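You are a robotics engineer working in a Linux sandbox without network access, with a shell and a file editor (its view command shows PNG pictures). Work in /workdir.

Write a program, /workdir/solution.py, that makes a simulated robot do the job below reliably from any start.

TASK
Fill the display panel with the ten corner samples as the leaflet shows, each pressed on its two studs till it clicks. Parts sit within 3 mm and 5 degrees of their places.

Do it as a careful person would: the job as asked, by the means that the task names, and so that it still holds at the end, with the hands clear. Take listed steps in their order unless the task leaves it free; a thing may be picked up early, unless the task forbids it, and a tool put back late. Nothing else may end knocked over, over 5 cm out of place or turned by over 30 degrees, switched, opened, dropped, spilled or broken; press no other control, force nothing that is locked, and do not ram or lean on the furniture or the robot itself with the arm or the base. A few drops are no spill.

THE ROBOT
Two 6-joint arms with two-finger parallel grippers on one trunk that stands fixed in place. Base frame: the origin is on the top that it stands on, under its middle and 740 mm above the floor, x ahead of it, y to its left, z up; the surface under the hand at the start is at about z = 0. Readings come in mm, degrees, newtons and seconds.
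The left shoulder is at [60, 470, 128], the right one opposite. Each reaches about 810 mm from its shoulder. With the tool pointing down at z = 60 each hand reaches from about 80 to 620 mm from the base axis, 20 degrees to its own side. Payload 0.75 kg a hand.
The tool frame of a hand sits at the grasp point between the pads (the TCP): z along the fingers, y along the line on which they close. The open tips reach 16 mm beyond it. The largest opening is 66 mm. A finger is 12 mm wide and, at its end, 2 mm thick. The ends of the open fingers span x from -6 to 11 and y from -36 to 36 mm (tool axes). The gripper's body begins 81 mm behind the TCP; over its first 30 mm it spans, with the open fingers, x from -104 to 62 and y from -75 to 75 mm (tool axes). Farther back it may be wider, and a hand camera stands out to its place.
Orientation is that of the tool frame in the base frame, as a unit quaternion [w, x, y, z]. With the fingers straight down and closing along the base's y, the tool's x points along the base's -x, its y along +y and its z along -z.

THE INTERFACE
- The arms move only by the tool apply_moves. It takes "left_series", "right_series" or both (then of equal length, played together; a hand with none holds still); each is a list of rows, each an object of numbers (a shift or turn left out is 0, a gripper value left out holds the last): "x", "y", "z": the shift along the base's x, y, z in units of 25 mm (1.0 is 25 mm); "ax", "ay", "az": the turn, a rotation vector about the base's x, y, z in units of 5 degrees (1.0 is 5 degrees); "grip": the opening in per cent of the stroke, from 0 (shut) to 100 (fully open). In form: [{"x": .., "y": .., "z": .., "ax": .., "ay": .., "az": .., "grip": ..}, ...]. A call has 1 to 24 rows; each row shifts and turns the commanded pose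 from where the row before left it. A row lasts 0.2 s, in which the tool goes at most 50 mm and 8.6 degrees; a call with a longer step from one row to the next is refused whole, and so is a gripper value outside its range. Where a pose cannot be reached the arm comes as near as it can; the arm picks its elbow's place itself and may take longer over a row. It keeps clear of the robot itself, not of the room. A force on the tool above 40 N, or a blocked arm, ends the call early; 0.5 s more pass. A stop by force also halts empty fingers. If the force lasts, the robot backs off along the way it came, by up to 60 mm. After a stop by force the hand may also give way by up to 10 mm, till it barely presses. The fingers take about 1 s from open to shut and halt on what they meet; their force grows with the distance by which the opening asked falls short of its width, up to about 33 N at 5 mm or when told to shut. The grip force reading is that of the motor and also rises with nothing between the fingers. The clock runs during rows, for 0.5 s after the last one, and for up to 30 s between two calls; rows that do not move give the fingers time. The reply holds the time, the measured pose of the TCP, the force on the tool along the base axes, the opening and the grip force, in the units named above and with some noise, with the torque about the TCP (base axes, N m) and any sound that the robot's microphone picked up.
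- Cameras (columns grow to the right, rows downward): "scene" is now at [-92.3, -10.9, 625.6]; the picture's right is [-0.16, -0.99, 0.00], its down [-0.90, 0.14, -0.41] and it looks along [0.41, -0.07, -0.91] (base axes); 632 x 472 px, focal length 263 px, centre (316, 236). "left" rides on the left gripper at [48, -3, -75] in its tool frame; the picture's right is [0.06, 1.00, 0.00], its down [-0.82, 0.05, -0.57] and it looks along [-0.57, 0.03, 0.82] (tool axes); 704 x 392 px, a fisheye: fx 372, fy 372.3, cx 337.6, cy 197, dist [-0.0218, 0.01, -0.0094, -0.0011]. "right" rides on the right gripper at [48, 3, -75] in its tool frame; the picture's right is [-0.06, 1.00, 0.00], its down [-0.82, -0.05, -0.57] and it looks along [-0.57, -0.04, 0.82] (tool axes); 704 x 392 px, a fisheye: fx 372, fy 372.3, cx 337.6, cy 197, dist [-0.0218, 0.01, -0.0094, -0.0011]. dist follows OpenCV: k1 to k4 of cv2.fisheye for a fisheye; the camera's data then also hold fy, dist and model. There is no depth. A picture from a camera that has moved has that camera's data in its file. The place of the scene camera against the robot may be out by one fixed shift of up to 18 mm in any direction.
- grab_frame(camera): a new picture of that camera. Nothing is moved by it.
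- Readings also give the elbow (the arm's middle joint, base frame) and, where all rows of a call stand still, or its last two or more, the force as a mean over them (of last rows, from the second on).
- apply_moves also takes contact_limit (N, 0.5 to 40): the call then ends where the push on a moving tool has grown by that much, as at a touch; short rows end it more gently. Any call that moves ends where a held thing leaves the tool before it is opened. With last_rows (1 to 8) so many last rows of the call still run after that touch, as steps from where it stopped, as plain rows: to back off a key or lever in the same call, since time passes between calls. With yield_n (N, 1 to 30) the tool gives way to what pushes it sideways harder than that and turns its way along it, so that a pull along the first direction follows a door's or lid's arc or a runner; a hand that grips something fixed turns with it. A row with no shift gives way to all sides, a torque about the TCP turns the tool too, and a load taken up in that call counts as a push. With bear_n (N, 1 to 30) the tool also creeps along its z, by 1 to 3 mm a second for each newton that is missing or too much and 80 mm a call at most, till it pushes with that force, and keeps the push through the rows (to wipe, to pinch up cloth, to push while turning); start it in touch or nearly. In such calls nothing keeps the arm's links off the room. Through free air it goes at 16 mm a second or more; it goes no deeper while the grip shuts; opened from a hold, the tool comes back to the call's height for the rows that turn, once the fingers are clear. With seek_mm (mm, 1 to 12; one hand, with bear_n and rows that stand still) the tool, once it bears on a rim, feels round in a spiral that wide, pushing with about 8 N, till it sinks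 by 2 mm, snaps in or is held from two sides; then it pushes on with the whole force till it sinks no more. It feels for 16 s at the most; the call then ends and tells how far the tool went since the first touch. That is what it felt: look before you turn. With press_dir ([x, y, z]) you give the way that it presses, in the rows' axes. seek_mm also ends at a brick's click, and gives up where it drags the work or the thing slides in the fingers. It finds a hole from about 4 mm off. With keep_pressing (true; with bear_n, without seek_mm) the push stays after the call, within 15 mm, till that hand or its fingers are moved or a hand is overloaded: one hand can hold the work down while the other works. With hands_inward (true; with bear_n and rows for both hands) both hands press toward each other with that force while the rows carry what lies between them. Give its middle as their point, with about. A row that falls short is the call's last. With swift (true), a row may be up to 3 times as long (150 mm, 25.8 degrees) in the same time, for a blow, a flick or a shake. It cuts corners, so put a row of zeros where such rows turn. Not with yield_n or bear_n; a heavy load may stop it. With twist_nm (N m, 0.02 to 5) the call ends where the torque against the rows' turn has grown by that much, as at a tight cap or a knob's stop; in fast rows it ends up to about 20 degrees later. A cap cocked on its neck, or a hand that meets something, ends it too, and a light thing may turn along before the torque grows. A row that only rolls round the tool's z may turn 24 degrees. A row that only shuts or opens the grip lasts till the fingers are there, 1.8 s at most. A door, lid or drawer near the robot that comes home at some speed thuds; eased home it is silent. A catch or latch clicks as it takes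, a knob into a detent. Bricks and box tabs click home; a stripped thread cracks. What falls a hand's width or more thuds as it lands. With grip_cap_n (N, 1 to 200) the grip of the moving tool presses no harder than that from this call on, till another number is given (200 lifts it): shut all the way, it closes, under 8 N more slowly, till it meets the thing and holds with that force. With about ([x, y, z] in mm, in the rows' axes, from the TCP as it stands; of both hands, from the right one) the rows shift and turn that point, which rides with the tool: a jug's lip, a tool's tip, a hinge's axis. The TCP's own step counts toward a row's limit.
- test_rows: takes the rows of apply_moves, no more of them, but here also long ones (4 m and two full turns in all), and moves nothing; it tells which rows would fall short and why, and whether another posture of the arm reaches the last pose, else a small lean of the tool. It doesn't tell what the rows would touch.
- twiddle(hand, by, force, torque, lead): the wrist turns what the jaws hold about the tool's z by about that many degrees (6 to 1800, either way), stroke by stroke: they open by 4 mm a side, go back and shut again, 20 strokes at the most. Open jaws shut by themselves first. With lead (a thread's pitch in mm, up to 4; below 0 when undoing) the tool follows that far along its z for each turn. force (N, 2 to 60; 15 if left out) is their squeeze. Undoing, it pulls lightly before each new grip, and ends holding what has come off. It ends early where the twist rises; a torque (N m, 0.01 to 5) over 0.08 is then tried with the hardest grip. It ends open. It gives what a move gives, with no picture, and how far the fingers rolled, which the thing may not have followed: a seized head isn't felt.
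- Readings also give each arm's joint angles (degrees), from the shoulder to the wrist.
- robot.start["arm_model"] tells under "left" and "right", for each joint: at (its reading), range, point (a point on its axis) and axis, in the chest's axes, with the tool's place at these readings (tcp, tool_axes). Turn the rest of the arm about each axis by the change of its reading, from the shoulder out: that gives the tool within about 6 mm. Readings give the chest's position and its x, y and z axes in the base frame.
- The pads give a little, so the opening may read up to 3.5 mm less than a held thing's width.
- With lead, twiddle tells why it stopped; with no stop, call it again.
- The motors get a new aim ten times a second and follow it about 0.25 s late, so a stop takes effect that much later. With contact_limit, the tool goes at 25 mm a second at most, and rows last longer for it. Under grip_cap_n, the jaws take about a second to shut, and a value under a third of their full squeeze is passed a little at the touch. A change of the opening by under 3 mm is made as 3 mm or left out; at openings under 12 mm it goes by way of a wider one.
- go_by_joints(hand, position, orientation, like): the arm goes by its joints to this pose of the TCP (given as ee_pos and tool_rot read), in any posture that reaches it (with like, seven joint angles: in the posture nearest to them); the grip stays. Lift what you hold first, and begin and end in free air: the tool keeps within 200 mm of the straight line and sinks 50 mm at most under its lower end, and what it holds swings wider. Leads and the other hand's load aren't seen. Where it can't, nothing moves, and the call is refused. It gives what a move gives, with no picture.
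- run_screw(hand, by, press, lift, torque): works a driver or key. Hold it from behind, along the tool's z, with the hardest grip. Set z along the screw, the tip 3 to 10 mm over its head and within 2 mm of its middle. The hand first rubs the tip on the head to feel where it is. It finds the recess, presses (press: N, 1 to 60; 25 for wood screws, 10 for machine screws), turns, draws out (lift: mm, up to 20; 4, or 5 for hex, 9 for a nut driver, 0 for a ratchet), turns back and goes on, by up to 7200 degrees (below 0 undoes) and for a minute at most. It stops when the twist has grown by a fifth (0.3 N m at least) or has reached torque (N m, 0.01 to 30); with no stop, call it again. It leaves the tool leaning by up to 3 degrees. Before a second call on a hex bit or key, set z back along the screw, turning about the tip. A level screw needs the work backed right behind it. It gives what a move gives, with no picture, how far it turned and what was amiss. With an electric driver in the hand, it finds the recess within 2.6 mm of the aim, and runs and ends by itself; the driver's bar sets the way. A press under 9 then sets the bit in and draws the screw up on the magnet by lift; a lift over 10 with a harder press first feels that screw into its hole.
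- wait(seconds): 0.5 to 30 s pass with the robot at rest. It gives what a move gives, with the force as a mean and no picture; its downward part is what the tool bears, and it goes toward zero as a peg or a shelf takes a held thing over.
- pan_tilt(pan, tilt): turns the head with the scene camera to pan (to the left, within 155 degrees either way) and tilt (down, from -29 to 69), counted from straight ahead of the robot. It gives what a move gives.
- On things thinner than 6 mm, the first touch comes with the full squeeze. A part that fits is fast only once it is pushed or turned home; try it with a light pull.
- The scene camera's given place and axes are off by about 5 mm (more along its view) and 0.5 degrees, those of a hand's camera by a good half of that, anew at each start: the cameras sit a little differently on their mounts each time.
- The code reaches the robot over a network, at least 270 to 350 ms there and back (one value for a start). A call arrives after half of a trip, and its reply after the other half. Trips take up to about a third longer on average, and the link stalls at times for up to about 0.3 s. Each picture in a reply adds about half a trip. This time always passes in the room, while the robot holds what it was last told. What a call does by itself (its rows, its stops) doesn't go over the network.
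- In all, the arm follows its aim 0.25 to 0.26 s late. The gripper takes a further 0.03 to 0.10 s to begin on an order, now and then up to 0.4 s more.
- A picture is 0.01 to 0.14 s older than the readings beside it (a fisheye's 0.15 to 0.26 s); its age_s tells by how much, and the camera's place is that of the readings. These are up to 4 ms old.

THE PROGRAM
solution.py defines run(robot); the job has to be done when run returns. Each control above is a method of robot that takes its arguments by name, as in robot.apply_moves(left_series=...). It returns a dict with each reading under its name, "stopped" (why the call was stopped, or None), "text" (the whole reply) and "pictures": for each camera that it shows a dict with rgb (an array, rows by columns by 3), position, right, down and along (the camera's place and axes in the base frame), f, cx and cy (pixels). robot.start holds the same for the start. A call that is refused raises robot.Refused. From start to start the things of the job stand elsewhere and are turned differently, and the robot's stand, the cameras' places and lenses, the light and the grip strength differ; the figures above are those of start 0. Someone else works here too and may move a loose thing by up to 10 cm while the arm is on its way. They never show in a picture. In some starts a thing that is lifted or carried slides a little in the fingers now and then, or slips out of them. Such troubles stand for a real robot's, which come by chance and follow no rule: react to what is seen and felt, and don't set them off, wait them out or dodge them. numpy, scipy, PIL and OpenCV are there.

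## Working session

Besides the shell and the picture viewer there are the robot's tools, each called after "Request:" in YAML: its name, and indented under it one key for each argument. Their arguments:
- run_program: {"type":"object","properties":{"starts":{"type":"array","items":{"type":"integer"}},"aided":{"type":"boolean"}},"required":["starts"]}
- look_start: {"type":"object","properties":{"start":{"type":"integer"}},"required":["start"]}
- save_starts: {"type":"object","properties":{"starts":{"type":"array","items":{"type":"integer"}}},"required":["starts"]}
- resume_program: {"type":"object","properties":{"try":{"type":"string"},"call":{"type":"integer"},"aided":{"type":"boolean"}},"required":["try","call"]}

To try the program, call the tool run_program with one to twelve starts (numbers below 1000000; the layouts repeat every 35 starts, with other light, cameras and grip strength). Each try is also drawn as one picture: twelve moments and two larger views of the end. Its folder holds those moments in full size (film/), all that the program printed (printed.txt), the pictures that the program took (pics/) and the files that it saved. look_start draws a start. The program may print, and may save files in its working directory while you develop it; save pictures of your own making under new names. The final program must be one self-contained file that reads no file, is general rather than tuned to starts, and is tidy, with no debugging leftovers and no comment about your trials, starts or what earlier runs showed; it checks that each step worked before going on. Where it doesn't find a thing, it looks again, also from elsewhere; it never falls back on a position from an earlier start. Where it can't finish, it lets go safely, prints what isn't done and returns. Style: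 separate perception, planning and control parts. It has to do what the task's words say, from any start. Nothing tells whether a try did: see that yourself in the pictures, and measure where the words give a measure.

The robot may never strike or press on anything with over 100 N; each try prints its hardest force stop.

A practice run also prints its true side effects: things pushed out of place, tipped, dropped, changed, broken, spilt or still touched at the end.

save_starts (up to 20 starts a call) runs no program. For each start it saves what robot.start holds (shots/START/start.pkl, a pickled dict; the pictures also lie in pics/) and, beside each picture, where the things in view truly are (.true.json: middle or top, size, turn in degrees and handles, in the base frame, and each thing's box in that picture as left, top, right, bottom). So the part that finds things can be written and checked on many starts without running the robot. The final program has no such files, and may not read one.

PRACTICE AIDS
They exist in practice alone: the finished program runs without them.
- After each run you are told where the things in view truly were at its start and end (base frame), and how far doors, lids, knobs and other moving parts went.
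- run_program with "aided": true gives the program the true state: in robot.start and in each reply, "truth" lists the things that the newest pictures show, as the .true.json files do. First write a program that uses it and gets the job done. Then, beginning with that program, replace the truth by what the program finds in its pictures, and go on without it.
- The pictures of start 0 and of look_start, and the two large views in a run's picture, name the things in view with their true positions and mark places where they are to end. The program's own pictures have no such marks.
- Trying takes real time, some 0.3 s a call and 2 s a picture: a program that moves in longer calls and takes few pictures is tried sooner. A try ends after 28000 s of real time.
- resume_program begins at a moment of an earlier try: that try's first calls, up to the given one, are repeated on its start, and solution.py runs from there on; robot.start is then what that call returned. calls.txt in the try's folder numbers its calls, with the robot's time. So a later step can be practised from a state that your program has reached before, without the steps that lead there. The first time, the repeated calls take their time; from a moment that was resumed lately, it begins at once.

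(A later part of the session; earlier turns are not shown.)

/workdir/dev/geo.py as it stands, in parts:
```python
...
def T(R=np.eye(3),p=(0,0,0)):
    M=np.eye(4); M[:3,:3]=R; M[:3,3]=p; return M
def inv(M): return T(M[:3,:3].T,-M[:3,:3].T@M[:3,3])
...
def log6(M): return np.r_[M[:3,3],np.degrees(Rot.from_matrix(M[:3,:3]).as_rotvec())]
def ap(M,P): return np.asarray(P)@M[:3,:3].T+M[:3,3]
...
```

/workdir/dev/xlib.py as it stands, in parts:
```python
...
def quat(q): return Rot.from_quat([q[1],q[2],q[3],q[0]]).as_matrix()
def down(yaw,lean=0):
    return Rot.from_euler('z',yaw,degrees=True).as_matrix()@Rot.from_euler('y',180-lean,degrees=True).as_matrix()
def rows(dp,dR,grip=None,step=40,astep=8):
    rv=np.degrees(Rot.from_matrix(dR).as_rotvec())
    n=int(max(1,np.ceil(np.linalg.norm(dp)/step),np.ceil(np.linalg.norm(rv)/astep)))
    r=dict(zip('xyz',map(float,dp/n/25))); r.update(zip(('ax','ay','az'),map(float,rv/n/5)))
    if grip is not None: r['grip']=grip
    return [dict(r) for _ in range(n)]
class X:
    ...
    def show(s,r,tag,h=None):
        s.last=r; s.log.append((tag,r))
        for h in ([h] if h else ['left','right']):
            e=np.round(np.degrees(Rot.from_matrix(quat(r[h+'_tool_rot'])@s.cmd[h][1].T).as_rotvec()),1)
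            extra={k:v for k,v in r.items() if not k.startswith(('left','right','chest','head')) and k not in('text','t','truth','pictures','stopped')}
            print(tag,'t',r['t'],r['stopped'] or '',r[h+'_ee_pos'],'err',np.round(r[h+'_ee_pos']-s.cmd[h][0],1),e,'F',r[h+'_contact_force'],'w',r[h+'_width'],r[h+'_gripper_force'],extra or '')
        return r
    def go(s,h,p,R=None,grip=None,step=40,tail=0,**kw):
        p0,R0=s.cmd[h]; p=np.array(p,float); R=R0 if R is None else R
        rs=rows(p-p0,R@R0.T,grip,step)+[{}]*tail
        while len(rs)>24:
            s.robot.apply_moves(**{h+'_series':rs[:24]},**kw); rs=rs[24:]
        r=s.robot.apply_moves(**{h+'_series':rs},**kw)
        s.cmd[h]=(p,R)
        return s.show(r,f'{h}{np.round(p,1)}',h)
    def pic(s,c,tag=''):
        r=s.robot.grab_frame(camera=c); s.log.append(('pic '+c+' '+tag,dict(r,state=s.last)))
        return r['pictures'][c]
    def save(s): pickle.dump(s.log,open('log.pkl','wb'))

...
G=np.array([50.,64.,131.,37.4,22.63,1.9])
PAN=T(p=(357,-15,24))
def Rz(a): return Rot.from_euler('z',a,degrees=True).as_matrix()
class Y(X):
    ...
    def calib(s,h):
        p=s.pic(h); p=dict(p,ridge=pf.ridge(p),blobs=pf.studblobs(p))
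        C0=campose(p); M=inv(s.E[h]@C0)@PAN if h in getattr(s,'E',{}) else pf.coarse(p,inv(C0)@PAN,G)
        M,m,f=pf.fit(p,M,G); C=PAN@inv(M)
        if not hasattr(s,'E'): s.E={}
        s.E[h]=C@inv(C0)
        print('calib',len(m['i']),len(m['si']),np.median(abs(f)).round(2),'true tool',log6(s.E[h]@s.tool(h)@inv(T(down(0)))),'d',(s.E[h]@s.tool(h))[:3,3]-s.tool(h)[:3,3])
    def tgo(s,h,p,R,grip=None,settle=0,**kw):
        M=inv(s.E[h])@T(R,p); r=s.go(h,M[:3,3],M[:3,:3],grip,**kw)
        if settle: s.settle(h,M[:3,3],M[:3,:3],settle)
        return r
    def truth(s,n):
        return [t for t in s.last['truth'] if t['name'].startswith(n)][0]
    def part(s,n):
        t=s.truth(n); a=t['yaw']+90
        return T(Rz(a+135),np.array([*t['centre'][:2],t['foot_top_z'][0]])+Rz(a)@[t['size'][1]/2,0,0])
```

```bash
cd /workdir; cat runs/010*/printed.txt | cut -c1-220 | head -40
```

```text
right[299.1 -59.2  38.5] t 46.7  [299.1, -59.2, 41.0] err [0.  0.  2.5] [0. 0. 0.] F [1.0, -0.1, 5.0] w 19.2 33.2 
       [300.0, -79.0, 35.0] -90.0 1 [25.0, 45.0]
right[299.1 -59.2  36. ] t 48.2  [299.3, -58.9, 41.0] err [0.2 0.3 5. ] [-0.  -0.1 -0. ] F [-0.2, -0.1, 7.1] w 19.2 32.7 
       [301.0, -79.0, 35.0] -90.0 1 [25.0, 45.0]
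right[299.1 -59.2  33.5] t 49.6  [299.6, -58.5, 41.1] err [0.5 0.7 7.6] [ 0.2 -0.1 -0.2] F [-1.5, -2.5, 11.6] w 19.2 33.1 
       [301.0, -79.0, 35.0] -90.0 1 [25.0, 45.0]
right[299.1 -59.2  31. ] t 51.1  [299.7, -58.4, 41.1] err [ 0.6  0.8 10.1] [ 0.3 -0.2 -0.2] F [-2.1, -2.8, 14.8] w 19.2 32.7 
       [301.0, -79.0, 35.0] -90.0 1 [25.0, 44.0]
right[299.1 -59.2  28.5] t 52.6  [299.8, -58.4, 41.1] err [ 0.7  0.8 12.6] [ 0.4 -0.4 -0.3] F [-4.2, -5.2, 17.9] w 19.2 32.7 
       [301.0, -78.0, 35.0] -90.0 1 [25.0, 44.0]
right[299.1 -59.2  26. ] t 54.0  [299.8, -58.3, 41.1] err [ 0.7  0.9 15.1] [ 0.6 -0.4 -0.3] F [-3.1, -7.1, 19.6] w 19.2 33.5 
       [301.0, -78.0, 35.0] -90.0 1 [25.0, 44.0]
right[299.1 -59.2  23.5] t 55.5  [299.9, -58.3, 41.1] err [ 0.8  0.9 17.6] [ 0.8 -0.6 -0.3] F [-4.9, -8.3, 23.3] w 19.2 32.9 
       [301.0, -78.0, 35.0] -90.0 1 [25.0, 44.0]
right[299.1 -59.2  21. ] t 56.9  [299.9, -58.2, 41.1] err [ 0.8  1.  20.1] [ 0.8 -0.6 -0.3] F [-5.1, -9.7, 26.1] w 19.2 32.8 
       [301.0, -78.0, 35.0] -90.0 1 [25.0, 44.0]
right[299.1 -59.2  18.5] t 58.3  [300.0, -58.1, 41.0] err [ 0.9  1.1 22.5] [ 0.8 -0.6 -0.3] F [-7.3, -12.0, 31.2] w 19.2 33.3 
       [301.0, -78.0, 35.0] -90.0 1 [25.0, 44.0]
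right[299.1 -59.2  16. ] t 59.8  [300.1, -58.1, 40.8] err [ 1.   1.1 24.8] [ 0.9 -0.6 -0.3] F [-8.1, -13.4, 34.8] w 19.2 33.0 
       [301.0, -78.0, 35.0] -90.0 1 [25.0, 44.0]
right[299.1 -59.2  13.5] t 61.0 stopped in row 2 (right hand): the force on the tool passed its limit at 44 N (the readings are from after the stop); the commanded pose is now the measured one [300.0, -58.0, 41.1] err [ 
       [301.0, -78.0, 35.0] -90.0 1 [25.0, 44.0]
right[299.1 -59.2  11. ] t 62.4  [300.1, -58.0, 41.2] err [ 1.   1.2 30.2] [ 1.  -0.6 -0.3] F [-1.9, -4.2, 2.7] w 19.2 33.0 {'stops so far': '1, the hardest at 44 N'}
       [301.0, -78.0, 35.0] -90.0 1 [25.0, 45.0]
right[300.1 -58.   41.2] t 63.9  [299.3, -58.7, 58.0] err [-0.8 -0.7 16.8] [-0.3 -0.  -0.3] F [0.0, 0.9, -2.7] w 19.2 32.7 {'stops so far': '1, the hardest at 44 N'}
right[300.1 -58.   43.7] t 65.3  [299.8, -58.0, 59.9] err [-0.3  0.  16.2] [-0.2 -0.1 -0.3] F [-0.1, 0.3, -2.7] w 19.2 33.1 {'stops so far': '1, the hardest at 44 N'}
       [301.0, -78.0, 54.0] -90.0 1 [44.0, 64.0]
right[300.1 -58.   46.2] t 66.8  [300.2, -57.7, 62.5] err [ 0.1  0.3 16.3] [-0.3 -0.  -0.1] F [-0.3, 0.2, -2.3] w 19.2 33.4 {'stops so far': '1, the hardest at 44 N'}
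       [301.0, -78.0, 56.0] -90.0 1 [46.0, 67.0]
right[300.1 -58.   48.7] t 68.2  [299.8, -58.2, 64.8] err [-0.3 -0.2 16.1] [-0.3 -0.  -0.1] F [0.8, 1.4, -2.8] w 19.2 32.9 {'stops so far': '1, the hardest at 44 N'}
       [301.0, -78.0, 59.0] -90.0 1 [48.0, 69.0]
right[300.1 -58.   51.2] t 69.6  [300.2, -57.4, 68.0] err [ 0.1  0.6 16.8] [-0.1 -0.1 -0.1] F [0.8, 1.0, -2.0] w 19.2 33.2 {'stops so far': '1, the hardest at 44 N'}
       [302.0, -78.0, 62.0] -90.0 1 [52.0, 72.0]
right[300.1 -58.   53.7] t 71.1  [299.8, -57.8, 69.7] err [-0.3  0.2 16. ] [-0.3 -0.  -0.1] F [0.4, 0.4, -3.1] w 19.2 32.9 {'stops so far': '1, the hardest at 44 N'}
       [301.0, -78.0, 64.0] -90.0 1 [53.0, 74.0]
right[300.1 -58.   56.2] t 72.5  [299.8, -57.8, 72.1] err [-0.3  0.2 15.9] [-0.3 -0.  -0.1] F [0.3, 0.4, -3.3] w 19.2 32.8 {'stops so far': '1, the hardest at 44 N'}
       [301.0, -78.0, 66.0] -90.0 1 [56.0, 76.0]
```

```bash
cd /workdir; cat > solution.py <<'E'
import sys; sys.path.insert(0,'/workdir/dev')
from xlib import *
def run(robot):
    x=Y(robot); h='right'
    import xlib; xlib.PAN[:3,3]=[355.3,-14.5,25]
    x.calib(h)
    Q=T(Rz(135),ap(PAN,[131-150-1.5,-64,0]))
    for uv in ([12,12],[42,9],[9,42]):
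        g=ap(Q,[*uv,18+16+2]); R=down(135)
        x.tgo(h,g+[0,0,10],R,0,settle=2)
        if uv[0]==12: x.pic(h)
        for k in range(9):
            x.go(h,x.cmd[h][0]-[0,0,8 if k<2 else 3],tail=2); t=x.truth('red'); print('      ',t['centre'],t['yaw'],t['tilt'],t['foot_top_z'])
            if 'click' in x.last['text']: print(x.last['text'][-300:]); break
            if x.last['stopped']: break
        x.tgo(h,g+[0,0,20],R)
    x.calib(h)
    x.save()
E
```

```text
(no output)
```

Request:
resume_program:
  try: "runs/009_start0"
  call: 28
  aided: true

```text
start 0: the program ran to its end; ended at 102 s after 40 calls; force stops 2, the hardest at 43 N; side effects: none; picture: runs/011_start0/film.png
truly, at the start (base frame, mm): gold corner sample middle [452.0, 347.0, 19.0], turned 98.0 degrees; black corner sample middle [464.0, 210.0, 18.0], turned -89.0 degrees; red corner sample middle [358.0, -240.0, 18.0], turned -77.0 degrees; white corner sample middle [358.0, 210.0, 18.0], turned -91.0 degrees; green corner sample middle [253.0, -240.0, 18.0], turned -92.0 degrees; blue corner sample middle [202.0, -476.0, 14.0], turned 124.0 degrees; silver corner sample middle [509.0, -399.0, 18.0], turned 51.0 degrees; brown corner sample middle [92.0, 172.0, 10.0], turned -32.0 degrees; pink corner sample middle [289.0, 346.0, 18.0], turned -75.0 degrees; orange corner sample middle [463.0, -240.0, 18.0], turned -76.0 degrees; display panel middle [357.0, -15.0, 20.0], turned -90.0 degrees; sample job board middle [357.0, -15.0, 5.0], turned -90.0 degrees; leaflet middle [649.0, -1.0, 133.0], turned -90.0 degrees; yellow shirt middle [424.0, 509.0, 36.0], its own corners (two of the hem, then the upper outer ends) [[319.0, 494.0, 6.0], [408.0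, 469.0, 6.0], [493.0, 448.0, 12.0], [353.0, 565.0, 5.0]], the middle of its top edge [525.0, 559.0, 12.0], 21% lying open; shirt tray middle [422.0, 505.0, 45.0], turned -90.0 degrees
truly, at the end (base frame, mm): gold corner sample middle [452.0, 347.0, 19.0], turned 98.0 degrees; black corner sample middle [464.0, 210.0, 18.0], turned -89.0 degrees; red corner sample middle [301.0, -77.0, 34.0], turned -91.0 degrees; white corner sample middle [358.0, 210.0, 18.0], turned -91.0 degrees; green corner sample middle [254.0, -240.0, 18.0], turned -92.0 degrees; blue corner sample middle [203.0, -476.0, 14.0], turned 124.0 degrees; silver corner sample middle [509.0, -398.0, 18.0], turned 51.0 degrees; brown corner sample middle [92.0, 172.0, 10.0], turned -32.0 degrees; pink corner sample middle [289.0, 346.0, 18.0], turned -75.0 degrees; orange corner sample middle [463.0, -239.0, 18.0], turned -76.0 degrees; display panel middle [358.0, -14.0, 20.0], turned -90.0 degrees; sample job board middle [357.0, -15.0, 5.0], turned -90.0 degrees; yellow shirt middle [424.0, 509.0, 36.0], its own corners (two of the hem, then the upper outer ends) [[319.0, 494.0, 6.0], [408.0, 469.0, 6.0], [493.0, 448.0, 12.0], [353.0, 565.0, 5.0]], the middle of its top edge [525.0, 559.0, 12.0], 21% lying open; shirt tray middle [422.0, 505.0, 45.0], turned -90.0 degrees; leaflet middle [649.0, -1.0, 133.0], turned -90.0 degrees
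2, -1.0] w 0.0 0.1 {'stops so far': '1, the hardest at 40 N'}
right[ 292.2 -105.9   43.1] t 89.2  [300.2, -98.9, 79.1] err [ 8.  7. 36.] [ 3.1 -2.2 -0.5] F [0.3, 0.3, 0.7] w 0.0 0.0 {'stops so far': '1, the hardest at 40 N'}
right[ 291.2 -106.    33. ] t 90.4  [298.5, -98.9, 68.3] err [ 7.3  7.1 35.3] [ 3.2 -2.4 -0.4] F [0.3, -0.2, 1.3] w 0.0 0.0 {'stops so far': '1, the hardest at 40 N'}
right[ 291.2 -106.    25. ] t 91.9  [298.5, -98.8, 61.6] err [ 7.3  7.2 36.6] [ 3.3 -2.4 -0.4] F [-0.7, 1.1, 1.7] w 0.0 0.2 {'stops so far': '1, the hardest at 40 N'}
       [301.0, -78.0, 34.0] -91.0 0 [25.0, 43.0]
right[ 291.2 -106.    17. ] t 93.3  [298.6, -98.5, 58.4] err [ 7.4  7.5 41.4] [ 3.5 -2.5 -0.4] F [-1.9, -3.1, 15.4] w 0.0 0.1 {'stops so far': '1, the hardest at 40 N'}
       [301.0, -78.0, 34.0] -91.0 0 [25.0, 43.0]
right[ 291.2 -106.    14. ] t 94.8  [298.6, -98.4, 58.4] err [ 7.4  7.6 44.4] [ 3.7 -2.7 -0.4] F [-3.0, -5.3, 19.2] w 0.0 0.1 {'stops so far': '1, the hardest at 40 N'}
       [301.0, -78.0, 34.0] -91.0 0 [25.0, 43.0]
right[ 291.2 -106.    11. ] t 96.2  [298.7, -98.4, 58.3] err [ 7.5  7.6 47.3] [ 3.9 -2.6 -0.4] F [-4.8, -7.8, 23.4] w 0.0 0.1 {'stops so far': '1, the hardest at 40 N'}
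       [301.0, -78.0, 34.0] -91.0 0 [25.0, 43.0]
right[ 291.2 -106.     8. ] t 97.7  [298.8, -98.2, 58.2] err [ 7.6  7.8 50.2] [ 4.  -2.8 -0.3] F [-6.5, -9.0, 28.6] w 0.0 0.1 {'stops so far': '1, the hardest at 40 N'}
       [301.0, -78.0, 34.0] -91.0 0 [25.0, 43.0]
right[ 291.2 -106.     5. ] t 99.1  [298.9, -98.1, 58.2] err [ 7.7  7.9 53.2] [ 4.1 -2.9 -0.3] F [-6.7, -11.8, 32.4] w 0.0 0.0 {'stops so far': '1, the hardest at 40 N'}
       [301.0, -78.0, 34.0] -91.0 0 [25.0, 43.0]
right[ 291.2 -106.     2. ] t 100.5 stopped in row 3 (right hand): the force on the tool passed its limit at 43 N (the readings are from after the stop); the commanded pose is now the measured one [298.9, -98.0, 58.6] err [ 7.7  8.  56.6] [ 4.4 -3.1 -0.3] F [-0.4, 0.0, 5.2] w 0.0 0.0 {'stops so far': '2, the hardest at 43 N', 'stopped in row 3 (right hand)': 'the force on the tool passed its limit at 43 N (the readings are from after the stop); the commanded pose is now the measured one'}
       [301.0, -77.0, 34.0] -91.0 0 [25.0, 43.0]
right[299.3 -99.2  79. ] t 101.7  [306.2, -91.2, 124.8] err [ 6.9  8.  45.8] [ 3.3 -2.2 -0.3] F [0.4, 0.2, -2.2] w 0.0 0.1 {'stops so far': '2, the hardest at 43 N'}
calib 95 8 0.06 true tool [304.63 -95.71 125.65  -0.95  -4.98 134.64] d [-1.57 -4.51  0.85]
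```

```bash
cd /workdir; cat runs/011*/printed.txt | cut -c1-200 | head -34
```

```text
calib 72 7 0.12 true tool [297.25 -64.01  71.48   0.73   0.55 135.41] d [-0.45 -2.81  1.28]
right[318.2 -75.7  69.2] t 51.5  [320.3, -73.7, 72.7] err [2.1 2.  3.5] [ 0.4 -0.  -0.4] F [3.8, 4.8, -0.9] w 0.0 23.7 
right[316.2 -77.7  65.6] t 52.8  [318.7, -75.7, 70.3] err [2.5 2.  4.7] [ 0.8 -0.3 -0.3] F [1.0, 1.7, -1.3] w 0.0 23.7 
right[315.7 -77.7  64.5] t 54.0  [318.5, -75.6, 70.5] err [2.8 2.1 6. ] [ 1.2 -0.6 -0.2] F [2.2, 3.2, -1.0] w 0.0 23.9 
right[315.7 -77.7  56.5] t 55.9  [318.4, -75.6, 68.0] err [ 2.7  2.1 11.5] [ 1.4 -0.8 -0.4] F [-1.1, -1.8, -0.9] w 0.0 23.4 
       [300.0, -79.0, 34.0] -90.0 0 [25.0, 43.0]
right[315.7 -77.7  48.5] t 57.4  [318.9, -74.6, 65.0] err [ 3.2  3.1 16.5] [ 1.8 -1.  -0.4] F [0.9, 0.9, 1.9] w 0.0 23.0 
       [300.0, -79.0, 34.0] -90.0 0 [25.0, 43.0]
right[315.7 -77.7  45.5] t 58.8  [318.6, -74.5, 61.7] err [ 2.9  3.2 16.2] [ 1.5 -1.  -0.2] F [-0.3, 0.2, 2.0] w 0.0 23.6 
       [300.0, -79.0, 34.0] -90.0 0 [25.0, 43.0]
right[315.7 -77.7  42.5] t 60.3  [318.7, -74.5, 59.6] err [ 3.   3.2 17.1] [ 1.6 -1.1 -0.3] F [0.0, 0.0, 1.3] w 0.0 23.2 
       [300.0, -79.0, 34.0] -90.0 0 [25.0, 43.0]
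right[315.7 -77.7  39.5] t 61.7  [319.0, -73.8, 58.3] err [ 3.3  3.9 18.8] [ 1.9 -1.2 -0.3] F [0.0, 0.2, 6.4] w 0.0 23.7 
       [300.0, -79.0, 34.0] -90.0 0 [25.0, 43.0]
right[315.7 -77.7  36.5] t 63.1  [319.1, -73.8, 58.2] err [ 3.4  3.9 21.7] [ 2.  -1.2 -0.4] F [-0.9, -1.8, 14.5] w 0.0 23.3 
       [300.0, -79.0, 34.0] -90.0 0 [25.0, 43.0]
right[315.7 -77.7  33.5] t 64.6  [319.9, -73.2, 58.3] err [ 4.2  4.5 24.8] [ 2.2 -1.5 -0.4] F [-1.2, -1.7, 15.6] w 0.0 23.9 
       [301.0, -79.0, 35.0] -90.0 3 [23.0, 48.0]
right[315.7 -77.7  30.5] t 66.0  [321.0, -72.1, 59.0] err [ 5.3  5.6 28.5] [ 2.6 -1.7 -0.4] F [-1.3, -2.7, 19.3] w 0.0 24.0 
       [302.0, -78.0, 37.0] -89.0 7 [20.0, 54.0]
right[315.7 -77.7  27.5] t 67.3 stopped in row 3 (right hand): the force on the tool passed its limit at 40 N (the readings are from after the stop); the commanded pose is now the measured one [322.0,
       [300.0, -79.0, 34.0] -91.0 0 [25.0, 43.0]
right[318.4 -75.9  79.2] t 68.6  [323.1, -70.3, 97.5] err [ 4.7  5.6 18.3] [ 1.7 -1.2 -0.1] F [0.1, 1.0, -2.4] w 0.0 0.0 {'stops so far': '1, the hardest at 40 N'}
right[299.2 -52.4  69.9] t 69.6  [302.9, -46.9, 100.9] err [ 3.7  5.5 31. ] [ 2.6 -1.7 -0.1] F [-2.7, -4.0, -0.4] w 0.0 0.0 {'stops so far': '1, the hardest at 40 N'}
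right[295.5 -57.8  38.8] t 70.9  [301.7, -49.5, 74.3] err [ 6.2  8.3 35.5] [ 3.3 -2.4 -0.3] F [0.2, 0.3, 1.0] w 0.0 0.0 {'stops so far': '1, the hardest at 40 N'}
right[293.  -60.7  34.4] t 72.1  [300.0, -51.7, 69.3] err [ 7.   9.  34.9] [ 3.4 -2.5 -0.5] F [-0.6, -0.8, 0.2] w 0.0 0.0 {'stops so far': '1, the hardest at 40 N'}
right[293.  -60.7  26.4] t 73.6  [299.4, -52.8, 61.7] err [ 6.4  7.9 35.3] [ 3.  -2.3 -0.4] F [-0.2, 0.5, 1.4] w 0.0 0.0 {'stops so far': '1, the hardest at 40 N'}
       [300.0, -79.0, 34.0] -91.0 0 [25.0, 43.0]
right[293.  -60.7  18.4] t 75.0  [299.5, -52.7, 58.1] err [ 6.5  8.  39.7] [ 3.3 -2.4 -0.4] F [0.2, -3.0, 12.4] w 0.7 1.8 {'stops so far': '1, the hardest at 40 N'}
       [300.0, -79.0, 34.0] -91.0 0 [25.0, 43.0]
right[293.  -60.7  15.4] t 76.5  [299.7, -52.5, 58.1] err [ 6.7  8.2 42.7] [ 3.4 -2.4 -0.5] F [-1.4, -3.4, 16.3] w 1.0 3.3 {'stops so far': '1, the hardest at 40 N'}
       [300.0, -79.0, 34.0] -91.0 0 [25.0, 43.0]
right[293.  -60.7  12.4] t 78.0  [299.9, -52.4, 58.0] err [ 6.9  8.3 45.6] [ 3.6 -2.5 -0.5] F [-2.8, -4.2, 18.7] w 1.0 3.7 {'stops so far': '1, the hardest at 40 N'}
       [300.0, -79.0, 34.0] -91.0 0 [25.0, 43.0]
```

```bash
cd /workdir; python3 - <<'E'
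s=open('dev/xlib.py').read()
s=s.replace("        s.last=r; s.log.append((tag,r))\n","        s.last=r; s.log.append((tag,r))\n        if r['stopped'] and h: s.cmd[h]=(np.array(r[h+'_ee_pos']),quat(r[h+'_tool_rot']))\n")
s=s.replace("PAN=T(p=(357,-15,24))","PAN=T(p=(355.3,-14.5,25))").replace("not k.startswith(('left','right','chest','head'))","not k.startswith(('left','right','chest','head','stop'))")
open('dev/xlib.py','w').write(s)
E
cat > solution.py <<'E'
import sys; sys.path.insert(0,'/workdir/dev')
from xlib import *
def run(robot):
    x=Y(robot); h='right'
    x.go('left',[250,330,250],down(0))
    x.go(h,[300,-80,110],down(0),tail=2); x.calib(h)
    P=x.part('orange'); yaw=np.degrees(np.arctan2(P[1,0],P[0,0]))
    g=ap(P,[33,10,24]); R=down(yaw)
    x.tgo(h,g+[0,0,40],R,75,settle=1)
    x.tgo(h,g,R,75,settle=1)
    x.show(robot.apply_moves(right_series=[{'grip':0}]),'close',h); x.pic(h); print(x.truth('orange'))
    x.tgo(h,g+[0,0,60],R,tail=2)
    Q=T(Rz(135),ap(PAN,[131-200-1.5,-64,0]))
    g=ap(Q,[33,10,24])
    x.tgo(h,g+[0,0,40],down(135),settle=1); x.calib(h)
    x.tgo(h,g+[0,0,12],down(135),settle=1); x.calib(h); print(x.truth('orange'))
    for k in range(6):
        x.show(robot.wait(seconds=1),'wait',h)
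        e=np.array([250.2,-78.7])-x.truth('orange')['centre'][:2]; print(x.truth('orange'))
        if abs(e).max()<1: break
        x.go(h,x.cmd[h][0]+np.r_[e,0],tail=2)
    x.calib(h)
    for k in range(16):
        x.go(h,x.cmd[h][0]-[0,0,2.5],tail=2); t=x.truth('orange'); print('      ',t['centre'],t['yaw'],t['tilt'],t['foot_top_z'])
        if 'click' in x.last['text'] or x.last['stopped']: print(x.last['text'][-200:]); break
    x.calib(h)
    x.show(robot.apply_moves(right_series=[{'grip':50}]),'open',h); print(x.truth('orange'))
    x.go(h,x.cmd[h][0]+[0,0,60],tail=2); x.calib(h); print(x.truth('orange'))
    x.save()
E
```

```text
(no output)
```

Request:
run_program:
  starts: [0]
  aided: true

```text
start 0: the program ran to its end; ended at 61 s after 42 calls; force stops 1, the hardest at 42 N; side effects: none; picture: runs/012_start0/film.png
truly, at the start (base frame, mm): gold corner sample middle [452.0, 347.0, 19.0], turned 98.0 degrees; black corner sample middle [464.0, 210.0, 18.0], turned -89.0 degrees; red corner sample middle [358.0, -240.0, 18.0], turned -77.0 degrees; white corner sample middle [358.0, 210.0, 18.0], turned -91.0 degrees; green corner sample middle [253.0, -240.0, 18.0], turned -92.0 degrees; blue corner sample middle [202.0, -476.0, 14.0], turned 124.0 degrees; silver corner sample middle [509.0, -399.0, 18.0], turned 51.0 degrees; brown corner sample middle [92.0, 172.0, 10.0], turned -32.0 degrees; pink corner sample middle [289.0, 346.0, 18.0], turned -75.0 degrees; orange corner sample middle [463.0, -240.0, 18.0], turned -76.0 degrees; display panel middle [357.0, -15.0, 20.0], turned -90.0 degrees; sample job board middle [357.0, -15.0, 5.0], turned -90.0 degrees; leaflet middle [649.0, -1.0, 133.0], turned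 -90.0 degrees; yellow shirt middle [424.0, 509.0, 36.0], its own corners (two of the hem, then the upper outer ends) [[319.0, 494.0, 6.0], [408.0, 469.0, 6.0], [493.0, 448.0, 12.0], [353.0, 565.0, 5.0]], the middle of its top edge [525.0, 559.0, 12.0], 21% lying open; shirt tray middle [422.0, 505.0, 45.0], turned -90.0 degrees
truly, at the end (base frame, mm): gold corner sample middle [452.0, 347.0, 19.0], turned 98.0 degrees; black corner sample middle [464.0, 210.0, 18.0], turned -89.0 degrees; red corner sample middle [358.0, -239.0, 18.0], turned -77.0 degrees; white corner sample middle [358.0, 210.0, 18.0], turned -91.0 degrees; green corner sample middle [254.0, -240.0, 18.0], turned -92.0 degrees; blue corner sample middle [202.0, -476.0, 14.0], turned 124.0 degrees; silver corner sample middle [509.0, -399.0, 18.0], turned 51.0 degrees; brown corner sample middle [92.0, 172.0, 10.0], turned -32.0 degrees; pink corner sample middle [289.0, 346.0, 18.0], turned -75.0 degrees; orange corner sample middle [250.0, -78.0, 35.0], turned -91.0 degrees; display panel middle [358.0, -14.0, 20.0], turned -90.0 degrees; sample job board middle [357.0, -15.0, 5.0], turned -90.0 degrees; yellow shirt middle [424.0, 509.0, 36.0], its own corners (two of the hem, then the upper outer ends) [[319.0, 494.0, 6.0], [408.0, 469.0, 6.0], [493.0, 448.0, 12.0], [353.0, 565.0, 5.0]], the middle of its top edge [525.0, 559.0, 12.0], 21% lying open; shirt tray middle [422.0, 505.0, 45.0], turned -90.0 degrees; leaflet middle [649.0, -1.0, 133.0], turned -90.0 degrees
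 [250.0, -77.0, 38.0] -90.0 0 [29.0, 48.0]
right[250.7 -56.5  30.1] t 46.1  [250.7, -59.0, 44.7] err [-0.  -2.5 14.6] [-0.1  1.  -0. ] F [-1.9, -5.3, 18.5] w 19.9 33.2 
       [250.0, -77.0, 38.0] -90.0 1 [29.0, 48.0]
right[250.7 -56.5  27.6] t 47.6  [250.6, -58.9, 44.4] err [-0.1 -2.4 16.8] [ 0.   1.1 -0. ] F [-3.1, -7.0, 22.6] w 19.9 32.6 
       [250.0, -77.0, 38.0] -90.0 1 [29.0, 48.0]
right[250.7 -56.5  25.1] t 49.0  [250.7, -58.9, 44.2] err [-0.  -2.4 19.1] [ 0.1  0.9 -0. ] F [-4.7, -9.5, 26.5] w 20.3 32.9 
       [250.0, -77.0, 38.0] -90.0 1 [29.0, 48.0]
right[250.7 -56.5  22.6] t 50.5  [250.8, -59.0, 43.8] err [ 0.1 -2.5 21.2] [ 0.3  0.8 -0.1] F [-4.6, -11.3, 27.8] w 20.3 33.4 
       [251.0, -77.0, 38.0] -90.0 2 [28.0, 48.0]
right[250.7 -56.5  20.1] t 52.0  [251.1, -58.8, 43.0] err [ 0.4 -2.3 22.9] [ 0.4  0.8 -0.3] F [-5.5, -12.0, 28.3] w 20.3 33.2 
       [251.0, -77.0, 38.0] -90.0 3 [27.0, 49.0]
right[250.7 -56.5  17.6] t 53.4  [251.4, -58.9, 42.0] err [ 0.7 -2.4 24.4] [ 0.5  0.6 -0.3] F [-6.1, -13.5, 28.6] w 20.3 32.6 
       [251.0, -77.0, 38.0] -90.0 4 [27.0, 49.0]
right[250.7 -56.5  15.1] t 54.8  [251.4, -58.5, 40.9] err [ 0.7 -2.  25.8] [ 0.5  0.6 -0.5] F [-5.9, -14.1, 33.8] w 20.3 33.3 
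       [251.0, -77.0, 38.0] -90.0 4 [27.0, 49.0]
right[250.7 -56.5  12.6] t 56.2 stopped in row 3 (right hand): the force on the tool passed its limit at 42 N (the readings are from after the stop); the commanded pose is now the measured one [251.3, -58.5, 41.1] err [0. 0. 0.] [0. 0. 0.] F [-1.2, -2.0, 1.4] w 19.9 32.8 
       [251.0, -77.0, 38.0] -90.0 3 [27.0, 49.0]
7]
stops so far: 1, the hardest at 42 N
stopped in row 3 (right hand): the force on the tool passed its limit at 42 N (the readings are from after the stop); the commanded pose is now the measured one
calib 21 3 0.03 true tool [249.95 -62.64  42.73   0.34  -1.15 134.84] d [-1.35 -4.14  1.63]
open t 58.2  [251.0, -58.6, 41.3] err [-0.3 -0.1  0.2] [0.1 0.2 0. ] F [-1.8, -3.4, 0.1] w 33.2 0.0 
{'name': 'orange corner sample', 'centre': [250.0, -78.0, 35.0], 'size': [107.0, 69.0, 18.0], 'yaw': -91.0, 'tilt': 0, 'foot_top_z': [26.0, 44.0]}
right[251.3 -58.5 101.1] t 59.8  [250.6, -58.9, 90.4] err [ -0.7  -0.4 -10.7] [-0.8  0.6  0.1] F [1.1, 0.0, -3.7] w 33.2 0.1 
calib 57 5 0.08 true tool [249.94 -63.33  92.25   0.47   0.03 134.82] d [-0.66 -4.43  1.85]
{'name': 'orange corner sample', 'centre': [250.0, -78.0, 35.0], 'size': [107.0, 69.0, 18.0], 'yaw': -91.0, 'tilt': 0, 'foot_top_z': [26.0, 44.0]}
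```

```bash
cd /workdir; cat > solution.py <<'E'
import sys; sys.path.insert(0,'/workdir/dev')
from xlib import *
def run(robot):
    x=Y(robot); h='right'
    x.calib(h)
    Q=T(Rz(135),ap(PAN,[131-200-1.5,-64,0]))
    g=ap(Q,[25,25,18+16+2]); R=down(0)
    x.tgo(h,g+[0,0,25],R,64,settle=1); x.calib(h)
    x.tgo(h,g+[0,0,6],R,64,settle=2); x.pic(h)
    for k in range(12):
        x.go(h,x.cmd[h][0]-[0,0,6 if k<1 else 3],tail=2); t=x.truth('orange'); print('      ',t['centre'],t['yaw'],t['tilt'],t['foot_top_z'])
        if 'click' in x.last['text']: print(x.last['text'][-300:]); break
        if x.last['stopped']: break
    x.pic(h)
    x.tgo(h,g+[0,0,20],R)
    x.calib(h)
    x.save()
E
```

```text
(no output)
```

Request:
resume_program:
  try: "runs/012_start0"
  call: 41
  aided: true

```text
start 0: the program ran to its end; ended at 87 s after 20 calls; force stops 2, the hardest at 42 N; side effects: none; picture: runs/013_start0/film.png
truly, at the start (base frame, mm): gold corner sample middle [452.0, 347.0, 19.0], turned 98.0 degrees; black corner sample middle [464.0, 210.0, 18.0], turned -89.0 degrees; red corner sample middle [358.0, -240.0, 18.0], turned -77.0 degrees; white corner sample middle [358.0, 210.0, 18.0], turned -91.0 degrees; green corner sample middle [253.0, -240.0, 18.0], turned -92.0 degrees; blue corner sample middle [202.0, -476.0, 14.0], turned 124.0 degrees; silver corner sample middle [509.0, -399.0, 18.0], turned 51.0 degrees; brown corner sample middle [92.0, 172.0, 10.0], turned -32.0 degrees; pink corner sample middle [289.0, 346.0, 18.0], turned -75.0 degrees; orange corner sample middle [463.0, -240.0, 18.0], turned -76.0 degrees; display panel middle [357.0, -15.0, 20.0], turned -90.0 degrees; sample job board middle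 [357.0, -15.0, 5.0], turned -90.0 degrees; leaflet middle [649.0, -1.0, 133.0], turned -90.0 degrees; yellow shirt middle [424.0, 509.0, 36.0], its own corners (two of the hem, then the upper outer ends) [[319.0, 494.0, 6.0], [408.0, 469.0, 6.0], [493.0, 448.0, 12.0], [353.0, 565.0, 5.0]], the middle of its top edge [525.0, 559.0, 12.0], 21% lying open; shirt tray middle [422.0, 505.0, 45.0], turned -90.0 degrees
truly, at the end (base frame, mm): gold corner sample middle [452.0, 347.0, 19.0], turned 98.0 degrees; black corner sample middle [464.0, 211.0, 18.0], turned -89.0 degrees; red corner sample middle [359.0, -239.0, 18.0], turned -77.0 degrees; white corner sample middle [358.0, 210.0, 18.0], turned -91.0 degrees; green corner sample middle [254.0, -240.0, 18.0], turned -92.0 degrees; blue corner sample middle [202.0, -476.0, 14.0], turned 124.0 degrees; silver corner sample middle [509.0, -398.0, 18.0], turned 51.0 degrees; brown corner sample middle [92.0, 172.0, 10.0], turned -32.0 degrees; pink corner sample middle [289.0, 346.0, 18.0], turned -75.0 degrees; orange corner sample middle [251.0, -77.0, 34.0], turned -90.0 degrees; display panel middle [358.0, -13.0, 20.0], turned -90.0 degrees; sample job board middle [357.0, -15.0, 5.0], turned -90.0 degrees; yellow shirt middle [424.0, 509.0, 36.0], its own corners (two of the hem, then the upper outer ends) [[319.0, 494.0, 6.0], [408.0, 469.0, 6.0], [493.0, 448.0, 12.0], [353.0, 565.0, 5.0]], the middle of its top edge [525.0, 559.0, 12.0], 21% lying open; shirt tray middle [422.0, 505.0, 45.0], turned -90.0 degrees; leaflet middle [649.0, -1.0, 133.0], turned -90.0 degrees
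66.6  [249.1, -75.6, 81.3] err [0.2 0.9 5. ] [-3.9  0.1 -0.3] F [2.7, 4.4, -0.7] w 42.0 0.0 
calib 111 10 0.06 true tool [251.81 -75.92  82.39  -0.49   0.37  -0.43] d [ 2.71 -0.32  1.09]
right[246.5 -78.   65.9] t 68.2  [246.4, -79.0, 78.3] err [-0.1 -1.  12.4] [-2.9 -0.1 -0.1] F [-1.5, -4.5, -0.6] w 42.0 0.1 
right[246.7 -77.   53.5] t 69.5  [246.7, -74.4, 66.3] err [ 0.   2.6 12.8] [-3.2 -0.4 -0. ] F [1.3, 2.0, 0.1] w 42.0 0.1 
right[246.5 -80.6  53.1] t 70.7  [246.0, -78.6, 59.9] err [-0.5  2.   6.8] [-3.4 -0.3  0.2] F [2.5, 4.2, 0.7] w 42.3 0.3 
right[246.5 -80.6  47.1] t 72.7  [246.4, -78.4, 59.7] err [-0.1  2.2 12.6] [-3.  -0.3  0.2] F [0.6, 2.0, 6.4] w 42.3 0.3 
       [251.0, -77.0, 35.0] -91.0 0 [26.0, 44.0]
right[246.5 -80.6  44.1] t 74.1  [246.5, -78.2, 59.6] err [-0.   2.4 15.5] [-2.8 -0.4  0.1] F [-0.4, 0.4, 9.9] w 42.3 0.8 
       [251.0, -77.0, 35.0] -90.0 0 [26.0, 44.0]
right[246.5 -80.6  41.1] t 75.5  [246.4, -78.4, 59.6] err [-0.1  2.2 18.5] [-2.6 -0.4  0.1] F [-0.3, 0.1, 12.6] w 42.7 1.9 
       [251.0, -77.0, 35.0] -90.0 0 [26.0, 44.0]
right[246.5 -80.6  38.1] t 77.0  [246.6, -78.4, 59.4] err [ 0.1  2.2 21.3] [-2.6 -0.5  0.1] F [-0.4, -2.9, 15.9] w 42.7 1.7 
       [251.0, -77.0, 35.0] -90.0 0 [26.0, 44.0]
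right[246.5 -80.6  35.1] t 78.4  [246.6, -78.3, 59.3] err [ 0.1  2.3 24.2] [-2.4 -0.6 -0. ] F [-3.3, -4.5, 18.7] w 42.7 2.3 
       [251.0, -77.0, 35.0] -90.0 1 [25.0, 45.0]
right[246.5 -80.6  32.1] t 79.8  [246.7, -78.2, 58.6] err [ 0.2  2.4 26.5] [-2.2 -0.6 -0.2] F [-2.8, -7.0, 24.9] w 43.4 4.7 {'heard': 'snap'}
       [251.0, -77.0, 34.0] -90.0 0 [25.0, 43.0]
right[246.5 -80.6  29.1] t 81.3  [246.8, -77.9, 58.5] err [ 0.3  2.7 29.4] [-2.1 -0.6 -0.4] F [-4.9, -7.3, 27.0] w 43.8 4.6 
       [251.0, -77.0, 34.0] -90.0 0 [25.0, 43.0]
right[246.5 -80.6  26.1] t 82.7  [247.0, -77.6, 58.5] err [ 0.5  3.  32.4] [-1.9 -0.8 -0.5] F [-5.3, -10.4, 34.0] w 44.1 6.3 
       [251.0, -77.0, 34.0] -90.0 0 [25.0, 43.0]
right[246.5 -80.6  23.1] t 84.0 stopped in row 3 (right hand): the force on the tool passed its limit at 42 N (the readings are from after the stop); the commanded pose is now the measured one [247.1, -78.1, 59.1] err [0. 0. 0.] [0. 0. 0.] F [-0.8, -1.2, 4.8] w 42.3 1.6 
       [251.0, -77.0, 34.0] -90.0 0 [25.0, 43.0]
right[246.7 -78.2  79.9] t 86.1  [245.9, -79.5, 71.3] err [-0.8 -1.3 -8.6] [-0.5  0.6 -0.2] F [-0.4, -0.1, -2.3] w 45.5 0.1 
calib 100 11 0.06 true tool [248.2  -80.62  72.22  -0.49   0.62  -0.1 ] d [ 2.3  -1.12  0.92]
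```

```bash
cd /workdir; grep -l heard runs/*/printed.txt; cat > dev/kin.py <<'E'
from geo import *
class Kin:
    def __init__(s,start,h):
        m=start['arm_model'][h]; k=[0,1,3,4,5,6]; c=np.array(start['chest position'])
        s.at=np.array(m['at'])[k]; s.pt=np.array(m['point'])[k]+c; s.ax=np.array(m['axis'])[k]; s.ax/=np.linalg.norm(s.ax,axis=1)[:,None]
        U,_,V=np.linalg.svd(np.array(m['tool_axes']).T); s.home=T(U@V,np.array(m['tcp'])+c)
    def fk(s,q,full=False):
        M=np.eye(4); P=[];A=[]
        for a,p,d in zip(s.ax,s.pt,q-s.at):
            P.append(ap(M,p));A.append(M[:3,:3]@a)
            R=Rot.from_rotvec(a*np.radians(d)).as_matrix(); M=M@T(R,p-R@p)
        M=M@s.home
        if full: return M,np.array(P),np.array(A)
        return M
    def jac(s,q):
        M,P,A=s.fk(q,True); return M,np.r_[np.cross(A,M[:3,3]-P).T*np.pi/180,A.T]
    def ik(s,M,q):
        for _ in range(6):
            N,J=s.jac(q); q=q+np.linalg.solve(J,np.r_[M[:3,3]-N[:3,3],log6(M@inv(N))[3:]])
        return q
def joints(r,h): return np.array(r[h+'_joint angles'])[[0,1,3,4,5,6]]
def tool(r,h): return T(quat(r[h+'_tool_rot']),r[h+'_ee_pos'])
E
cat > solution.py <<'E'
import sys; sys.path.insert(0,'/workdir/dev')
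from xlib import *
from kin import *
def run(robot):
    x=Y(robot); h='right'; K=Kin(robot.start,h); np.set_printoptions(precision=2,suppress=True,linewidth=200)
    def rep(r,tag):
        x.last=r; q=K.ik(tool(r,h),joints(r,h)); qc=K.ik(T(x.cmd[h][1],x.cmd[h][0]),q)
        M,J=K.jac(q); f=np.r_[r.get(h+'_mean force',r[h+'_contact_force']),np.array(r[h+'_torque'])]
        tau=J[:3].T@f[:3]*180/np.pi/1000+J[3:].T@f[3:]
        print(tag,r['t'],'e',qc-q,'tau',tau,'q',q,r['stopped'] or '')
    def mv(d,tag,tail=0,dR=np.eye(3),n=None):
        p,R=x.cmd[h]; rs=rows(np.array(d,float),dR,step=n or 40)
        r=robot.apply_moves(right_series=rs+[{}]*tail); x.cmd[h]=(p+d,dR@R); rep(r,tag)
    x.go('left',[260,470,200],down(0)); x.go(h,[260,-470,200],down(0)); robot.pan_tilt(pan=0,tilt=58); x.pic('scene')
    x.go(h,[330,-80,120],down(135)); rep(x.last,'arrive')
    for k in range(3): rep(robot.wait(seconds=1),'wait')
    mv([0,0,-40],'down40')
    for k in range(3): rep(robot.wait(seconds=1),'wait')
    for k in range(3): mv([0,0,-3],'down3',2)
    def jm(dq,tag,tail=2):
        q=K.ik(T(x.cmd[h][1],x.cmd[h][0]),joints(x.last,h)); M=K.fk(q+dq); mv(M[:3,3]-x.cmd[h][0],tag,tail,M[:3,:3]@x.cmd[h][1].T)
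    for s in (1,-1,1):
        for k in range(6): jm(s*np.array([.15,-.25,-.35,.5,.5,.5]),f'j{s}')
        rep(robot.wait(seconds=2),'wait')
    for s in (-1,1,-1):
        jm(s*np.array([.15,-.25,-.35,.5,.5,.5])*6,f'J{s}',0)
        for k in range(2): rep(robot.wait(seconds=.5),'wait')
    r=robot.go_by_joints(hand=h,position=[330,-80,100],orientation=[0,.9239,-.3827,0]); x.cmd[h]=(np.array([330.,-80,100]),down(135)); rep(r,'gbj'); print(r['text'][-200:])
    for k in range(2): rep(robot.wait(seconds=1),'wait')
    mv([0,0,-20],'down20',3); mv([0,0,20],'up20',3)
    x.save()
E
```

```text
runs/013_start0/printed.txt
```

Request:
run_program:
  starts: [4]
  aided: true

```text
start 4: the program ran to its end; ended at 84 s after 50 calls; force stops 0; side effects: none; picture: runs/014_start4/film.png
truly, at the start (base frame, mm): gold corner sample middle [469.0, 355.0, 19.0], turned 15.0 degrees; black corner sample middle [464.0, 210.0, 18.0], turned -89.0 degrees; red corner sample middle [358.0, -240.0, 18.0], turned -77.0 degrees; white corner sample middle [358.0, 210.0, 18.0], turned -91.0 degrees; green corner sample middle [197.0, -232.0, 18.0], turned 34.0 degrees; blue corner sample middle [196.0, -368.0, 19.0], turned 77.0 degrees; silver corner sample middle [435.0, -449.0, 17.0], turned -119.0 degrees; brown corner sample middle [172.0, 195.0, 17.0], turned -14.0 degrees; pink corner sample middle [217.0, 372.0, 18.0], turned -95.0 degrees; orange corner sample middle [521.0, -312.0, 17.0], turned -163.0 degrees; display panel middle [357.0, -15.0, 20.0], turned -90.0 degrees; sample job board middle [357.0, -15.0, 5.0], turned -90.0 degrees; leaflet middle [639.0, -4.0, 133.0], turned -91.0 degrees
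truly, at the end (base frame, mm): gold corner sample middle [469.0, 355.0, 19.0], turned 15.0 degrees; black corner sample middle [464.0, 210.0, 18.0], turned -89.0 degrees; red corner sample middle [358.0, -240.0, 18.0], turned -77.0 degrees; white corner sample middle [358.0, 210.0, 18.0], turned -91.0 degrees; green corner sample middle [197.0, -232.0, 18.0], turned 34.0 degrees; blue corner sample middle [196.0, -368.0, 19.0], turned 77.0 degrees; silver corner sample middle [435.0, -449.0, 17.0], turned -119.0 degrees; brown corner sample middle [172.0, 195.0, 17.0], turned -14.0 degrees; pink corner sample middle [217.0, 372.0, 18.0], turned -95.0 degrees; orange corner sample middle [521.0, -312.0, 17.0], turned -163.0 degrees; display panel middle [357.0, -15.0, 20.0], turned -90.0 degrees; sample job board middle [357.0, -15.0, 5.0], turned -90.0 degrees; yellow shirt middle [424.0, 509.0, 36.0], its own corners (two of the hem, then the upper outer ends) [[319.0, 494.0, 6.0], [408.0, 469.0, 6.0], [493.0, 448.0, 12.0], [353.0, 565.0, 5.0]], the middle of its top edge [525.0, 559.0, 12.0], 21% lying open; shirt tray middle [422.0, 505.0, 45.0], turned -90.0 degrees; leaflet middle [639.0, -4.0, 133.0], turned -91.0 degrees
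1  0.95  0.68 -0.07 -0.01 -0.01] q [ 55.55  27.6   79.47   3.47  75.36 -77.86] 
j1 61.2 e [ 0.56 -1.82  0.36 -0.71 -1.81  0.69] tau [-0.    1.09  0.55 -0.11 -0.18 -0.02] q [ 55.68  27.57  79.06   3.66  76.04 -77.39] 
wait 64.2 e [ 0.56 -1.69  0.41 -0.75 -1.76  0.6 ] tau [-0.12  1.03  0.46 -0.1  -0.22 -0.03] q [ 55.67  27.44  79.02   3.7   75.98 -77.3 ] 
J-1 65.3 e [ 0.5  -0.16  1.11 -1.22 -2.04  0.48] tau [-0.32 -0.77 -0.73 -0.08 -0.14  0.01] q [ 54.83  27.41  80.41   1.17  73.26 -80.18] 
wait 66.7 e [ 0.48 -0.24  1.15 -1.08 -2.08  0.52] tau [ 0.1  -0.74 -0.72  0.08 -0.16 -0.02] q [ 54.86  27.49  80.38   1.03  73.31 -80.22] 
wait 68.1 e [ 0.47 -0.24  1.1  -1.08 -2.02  0.51] tau [ 0.03 -0.58 -0.51  0.03 -0.05  0.  ] q [ 54.87  27.5   80.42   1.03  73.25 -80.21] 
J1 69.1 e [ 0.57 -1.72  0.48 -0.79 -1.59  0.98] tau [ 0.39  0.7   0.45  0.02 -0.06 -0.02] q [ 55.66  27.48  78.94   3.74  75.82 -77.68] 
wait 70.5 e [ 0.52 -1.72  0.7  -0.79 -1.8   0.92] tau [ 0.07  1.1   0.72 -0.07 -0.05 -0.03] q [ 55.72  27.47  78.73   3.74  76.03 -77.62] 
wait 71.9 e [ 0.47 -1.72  0.8  -0.67 -1.88  0.83] tau [ 0.01  0.91  0.5  -0.07 -0.11 -0.02] q [ 55.77  27.47  78.62   3.62  76.11 -77.53] 
J-1 73.0 e [ 0.48 -0.53  1.75 -1.25 -2.19  0.41] tau [-0.37 -0.68 -0.51 -0.1  -0.    0.05] q [ 54.86  27.78  79.77   1.2   73.42 -80.11] 
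wait 74.4 e [ 0.54 -0.55  1.65 -1.25 -2.07  0.48] tau [ 0.06 -0.84 -0.64  0.04 -0.02 -0.01] q [ 54.79  27.8   79.87   1.2   73.3  -80.18] 
wait 75.7 e [ 0.53 -0.62  1.69 -1.22 -2.15  0.46] tau [ 0.01 -0.69 -0.51  0.04  0.    0.03] q [ 54.8   27.88  79.83   1.17  73.38 -80.16] 
gbj 76.9 e [ 0.08 -2.07 -0.78 -0.06 -0.09  0.17] tau [-0.23  1.32  0.49 -0.11 -0.31 -0.02] q [ 55.26  27.67  79.25   0.02  76.02 -79.88] 
2, 27.7, 0.0, 79.2, 0.0, 76.0, -79.9]
right_elbow: [169.8, -311.9, 365.9]
chest position: [0.2, -0.1, 127.9]
chest axes: [[1.0, 0.0, 0.0], [0.0, 1.0, 0.0], [0.0, 0.0, 1.0]]
head pan, tilt: [0.0, 57.9]
wait 78.8 e [ 0.04 -1.97 -0.69  0.02 -0.15  0.11] tau [ 0.02  1.09  0.45  0.01 -0.26 -0.01] q [ 55.29  27.57  79.15  -0.07  76.09 -79.82] 
wait 80.6 e [ 0.04 -2.   -0.5   0.02 -0.31  0.11] tau [-0.01  1.01  0.44  0.06 -0.2   0.03] q [ 55.29  27.6   78.96  -0.07  76.25 -79.82] 
down20 82.4 e [ 0.04 -0.9   0.54 -0.01 -0.7   0.12] tau [-0.06 -0.55 -0.79  0.01 -0.27  0.02] q [ 55.29  27.59  80.1   -0.04  73.37 -79.83] 
up20 84.1 e [ 0.04 -1.98 -0.52 -0.   -0.19  0.12] tau [ 0.04  1.05  0.56  0.04 -0.05  0.01] q [ 55.3   27.59  78.99  -0.05  76.13 -79.82]
```

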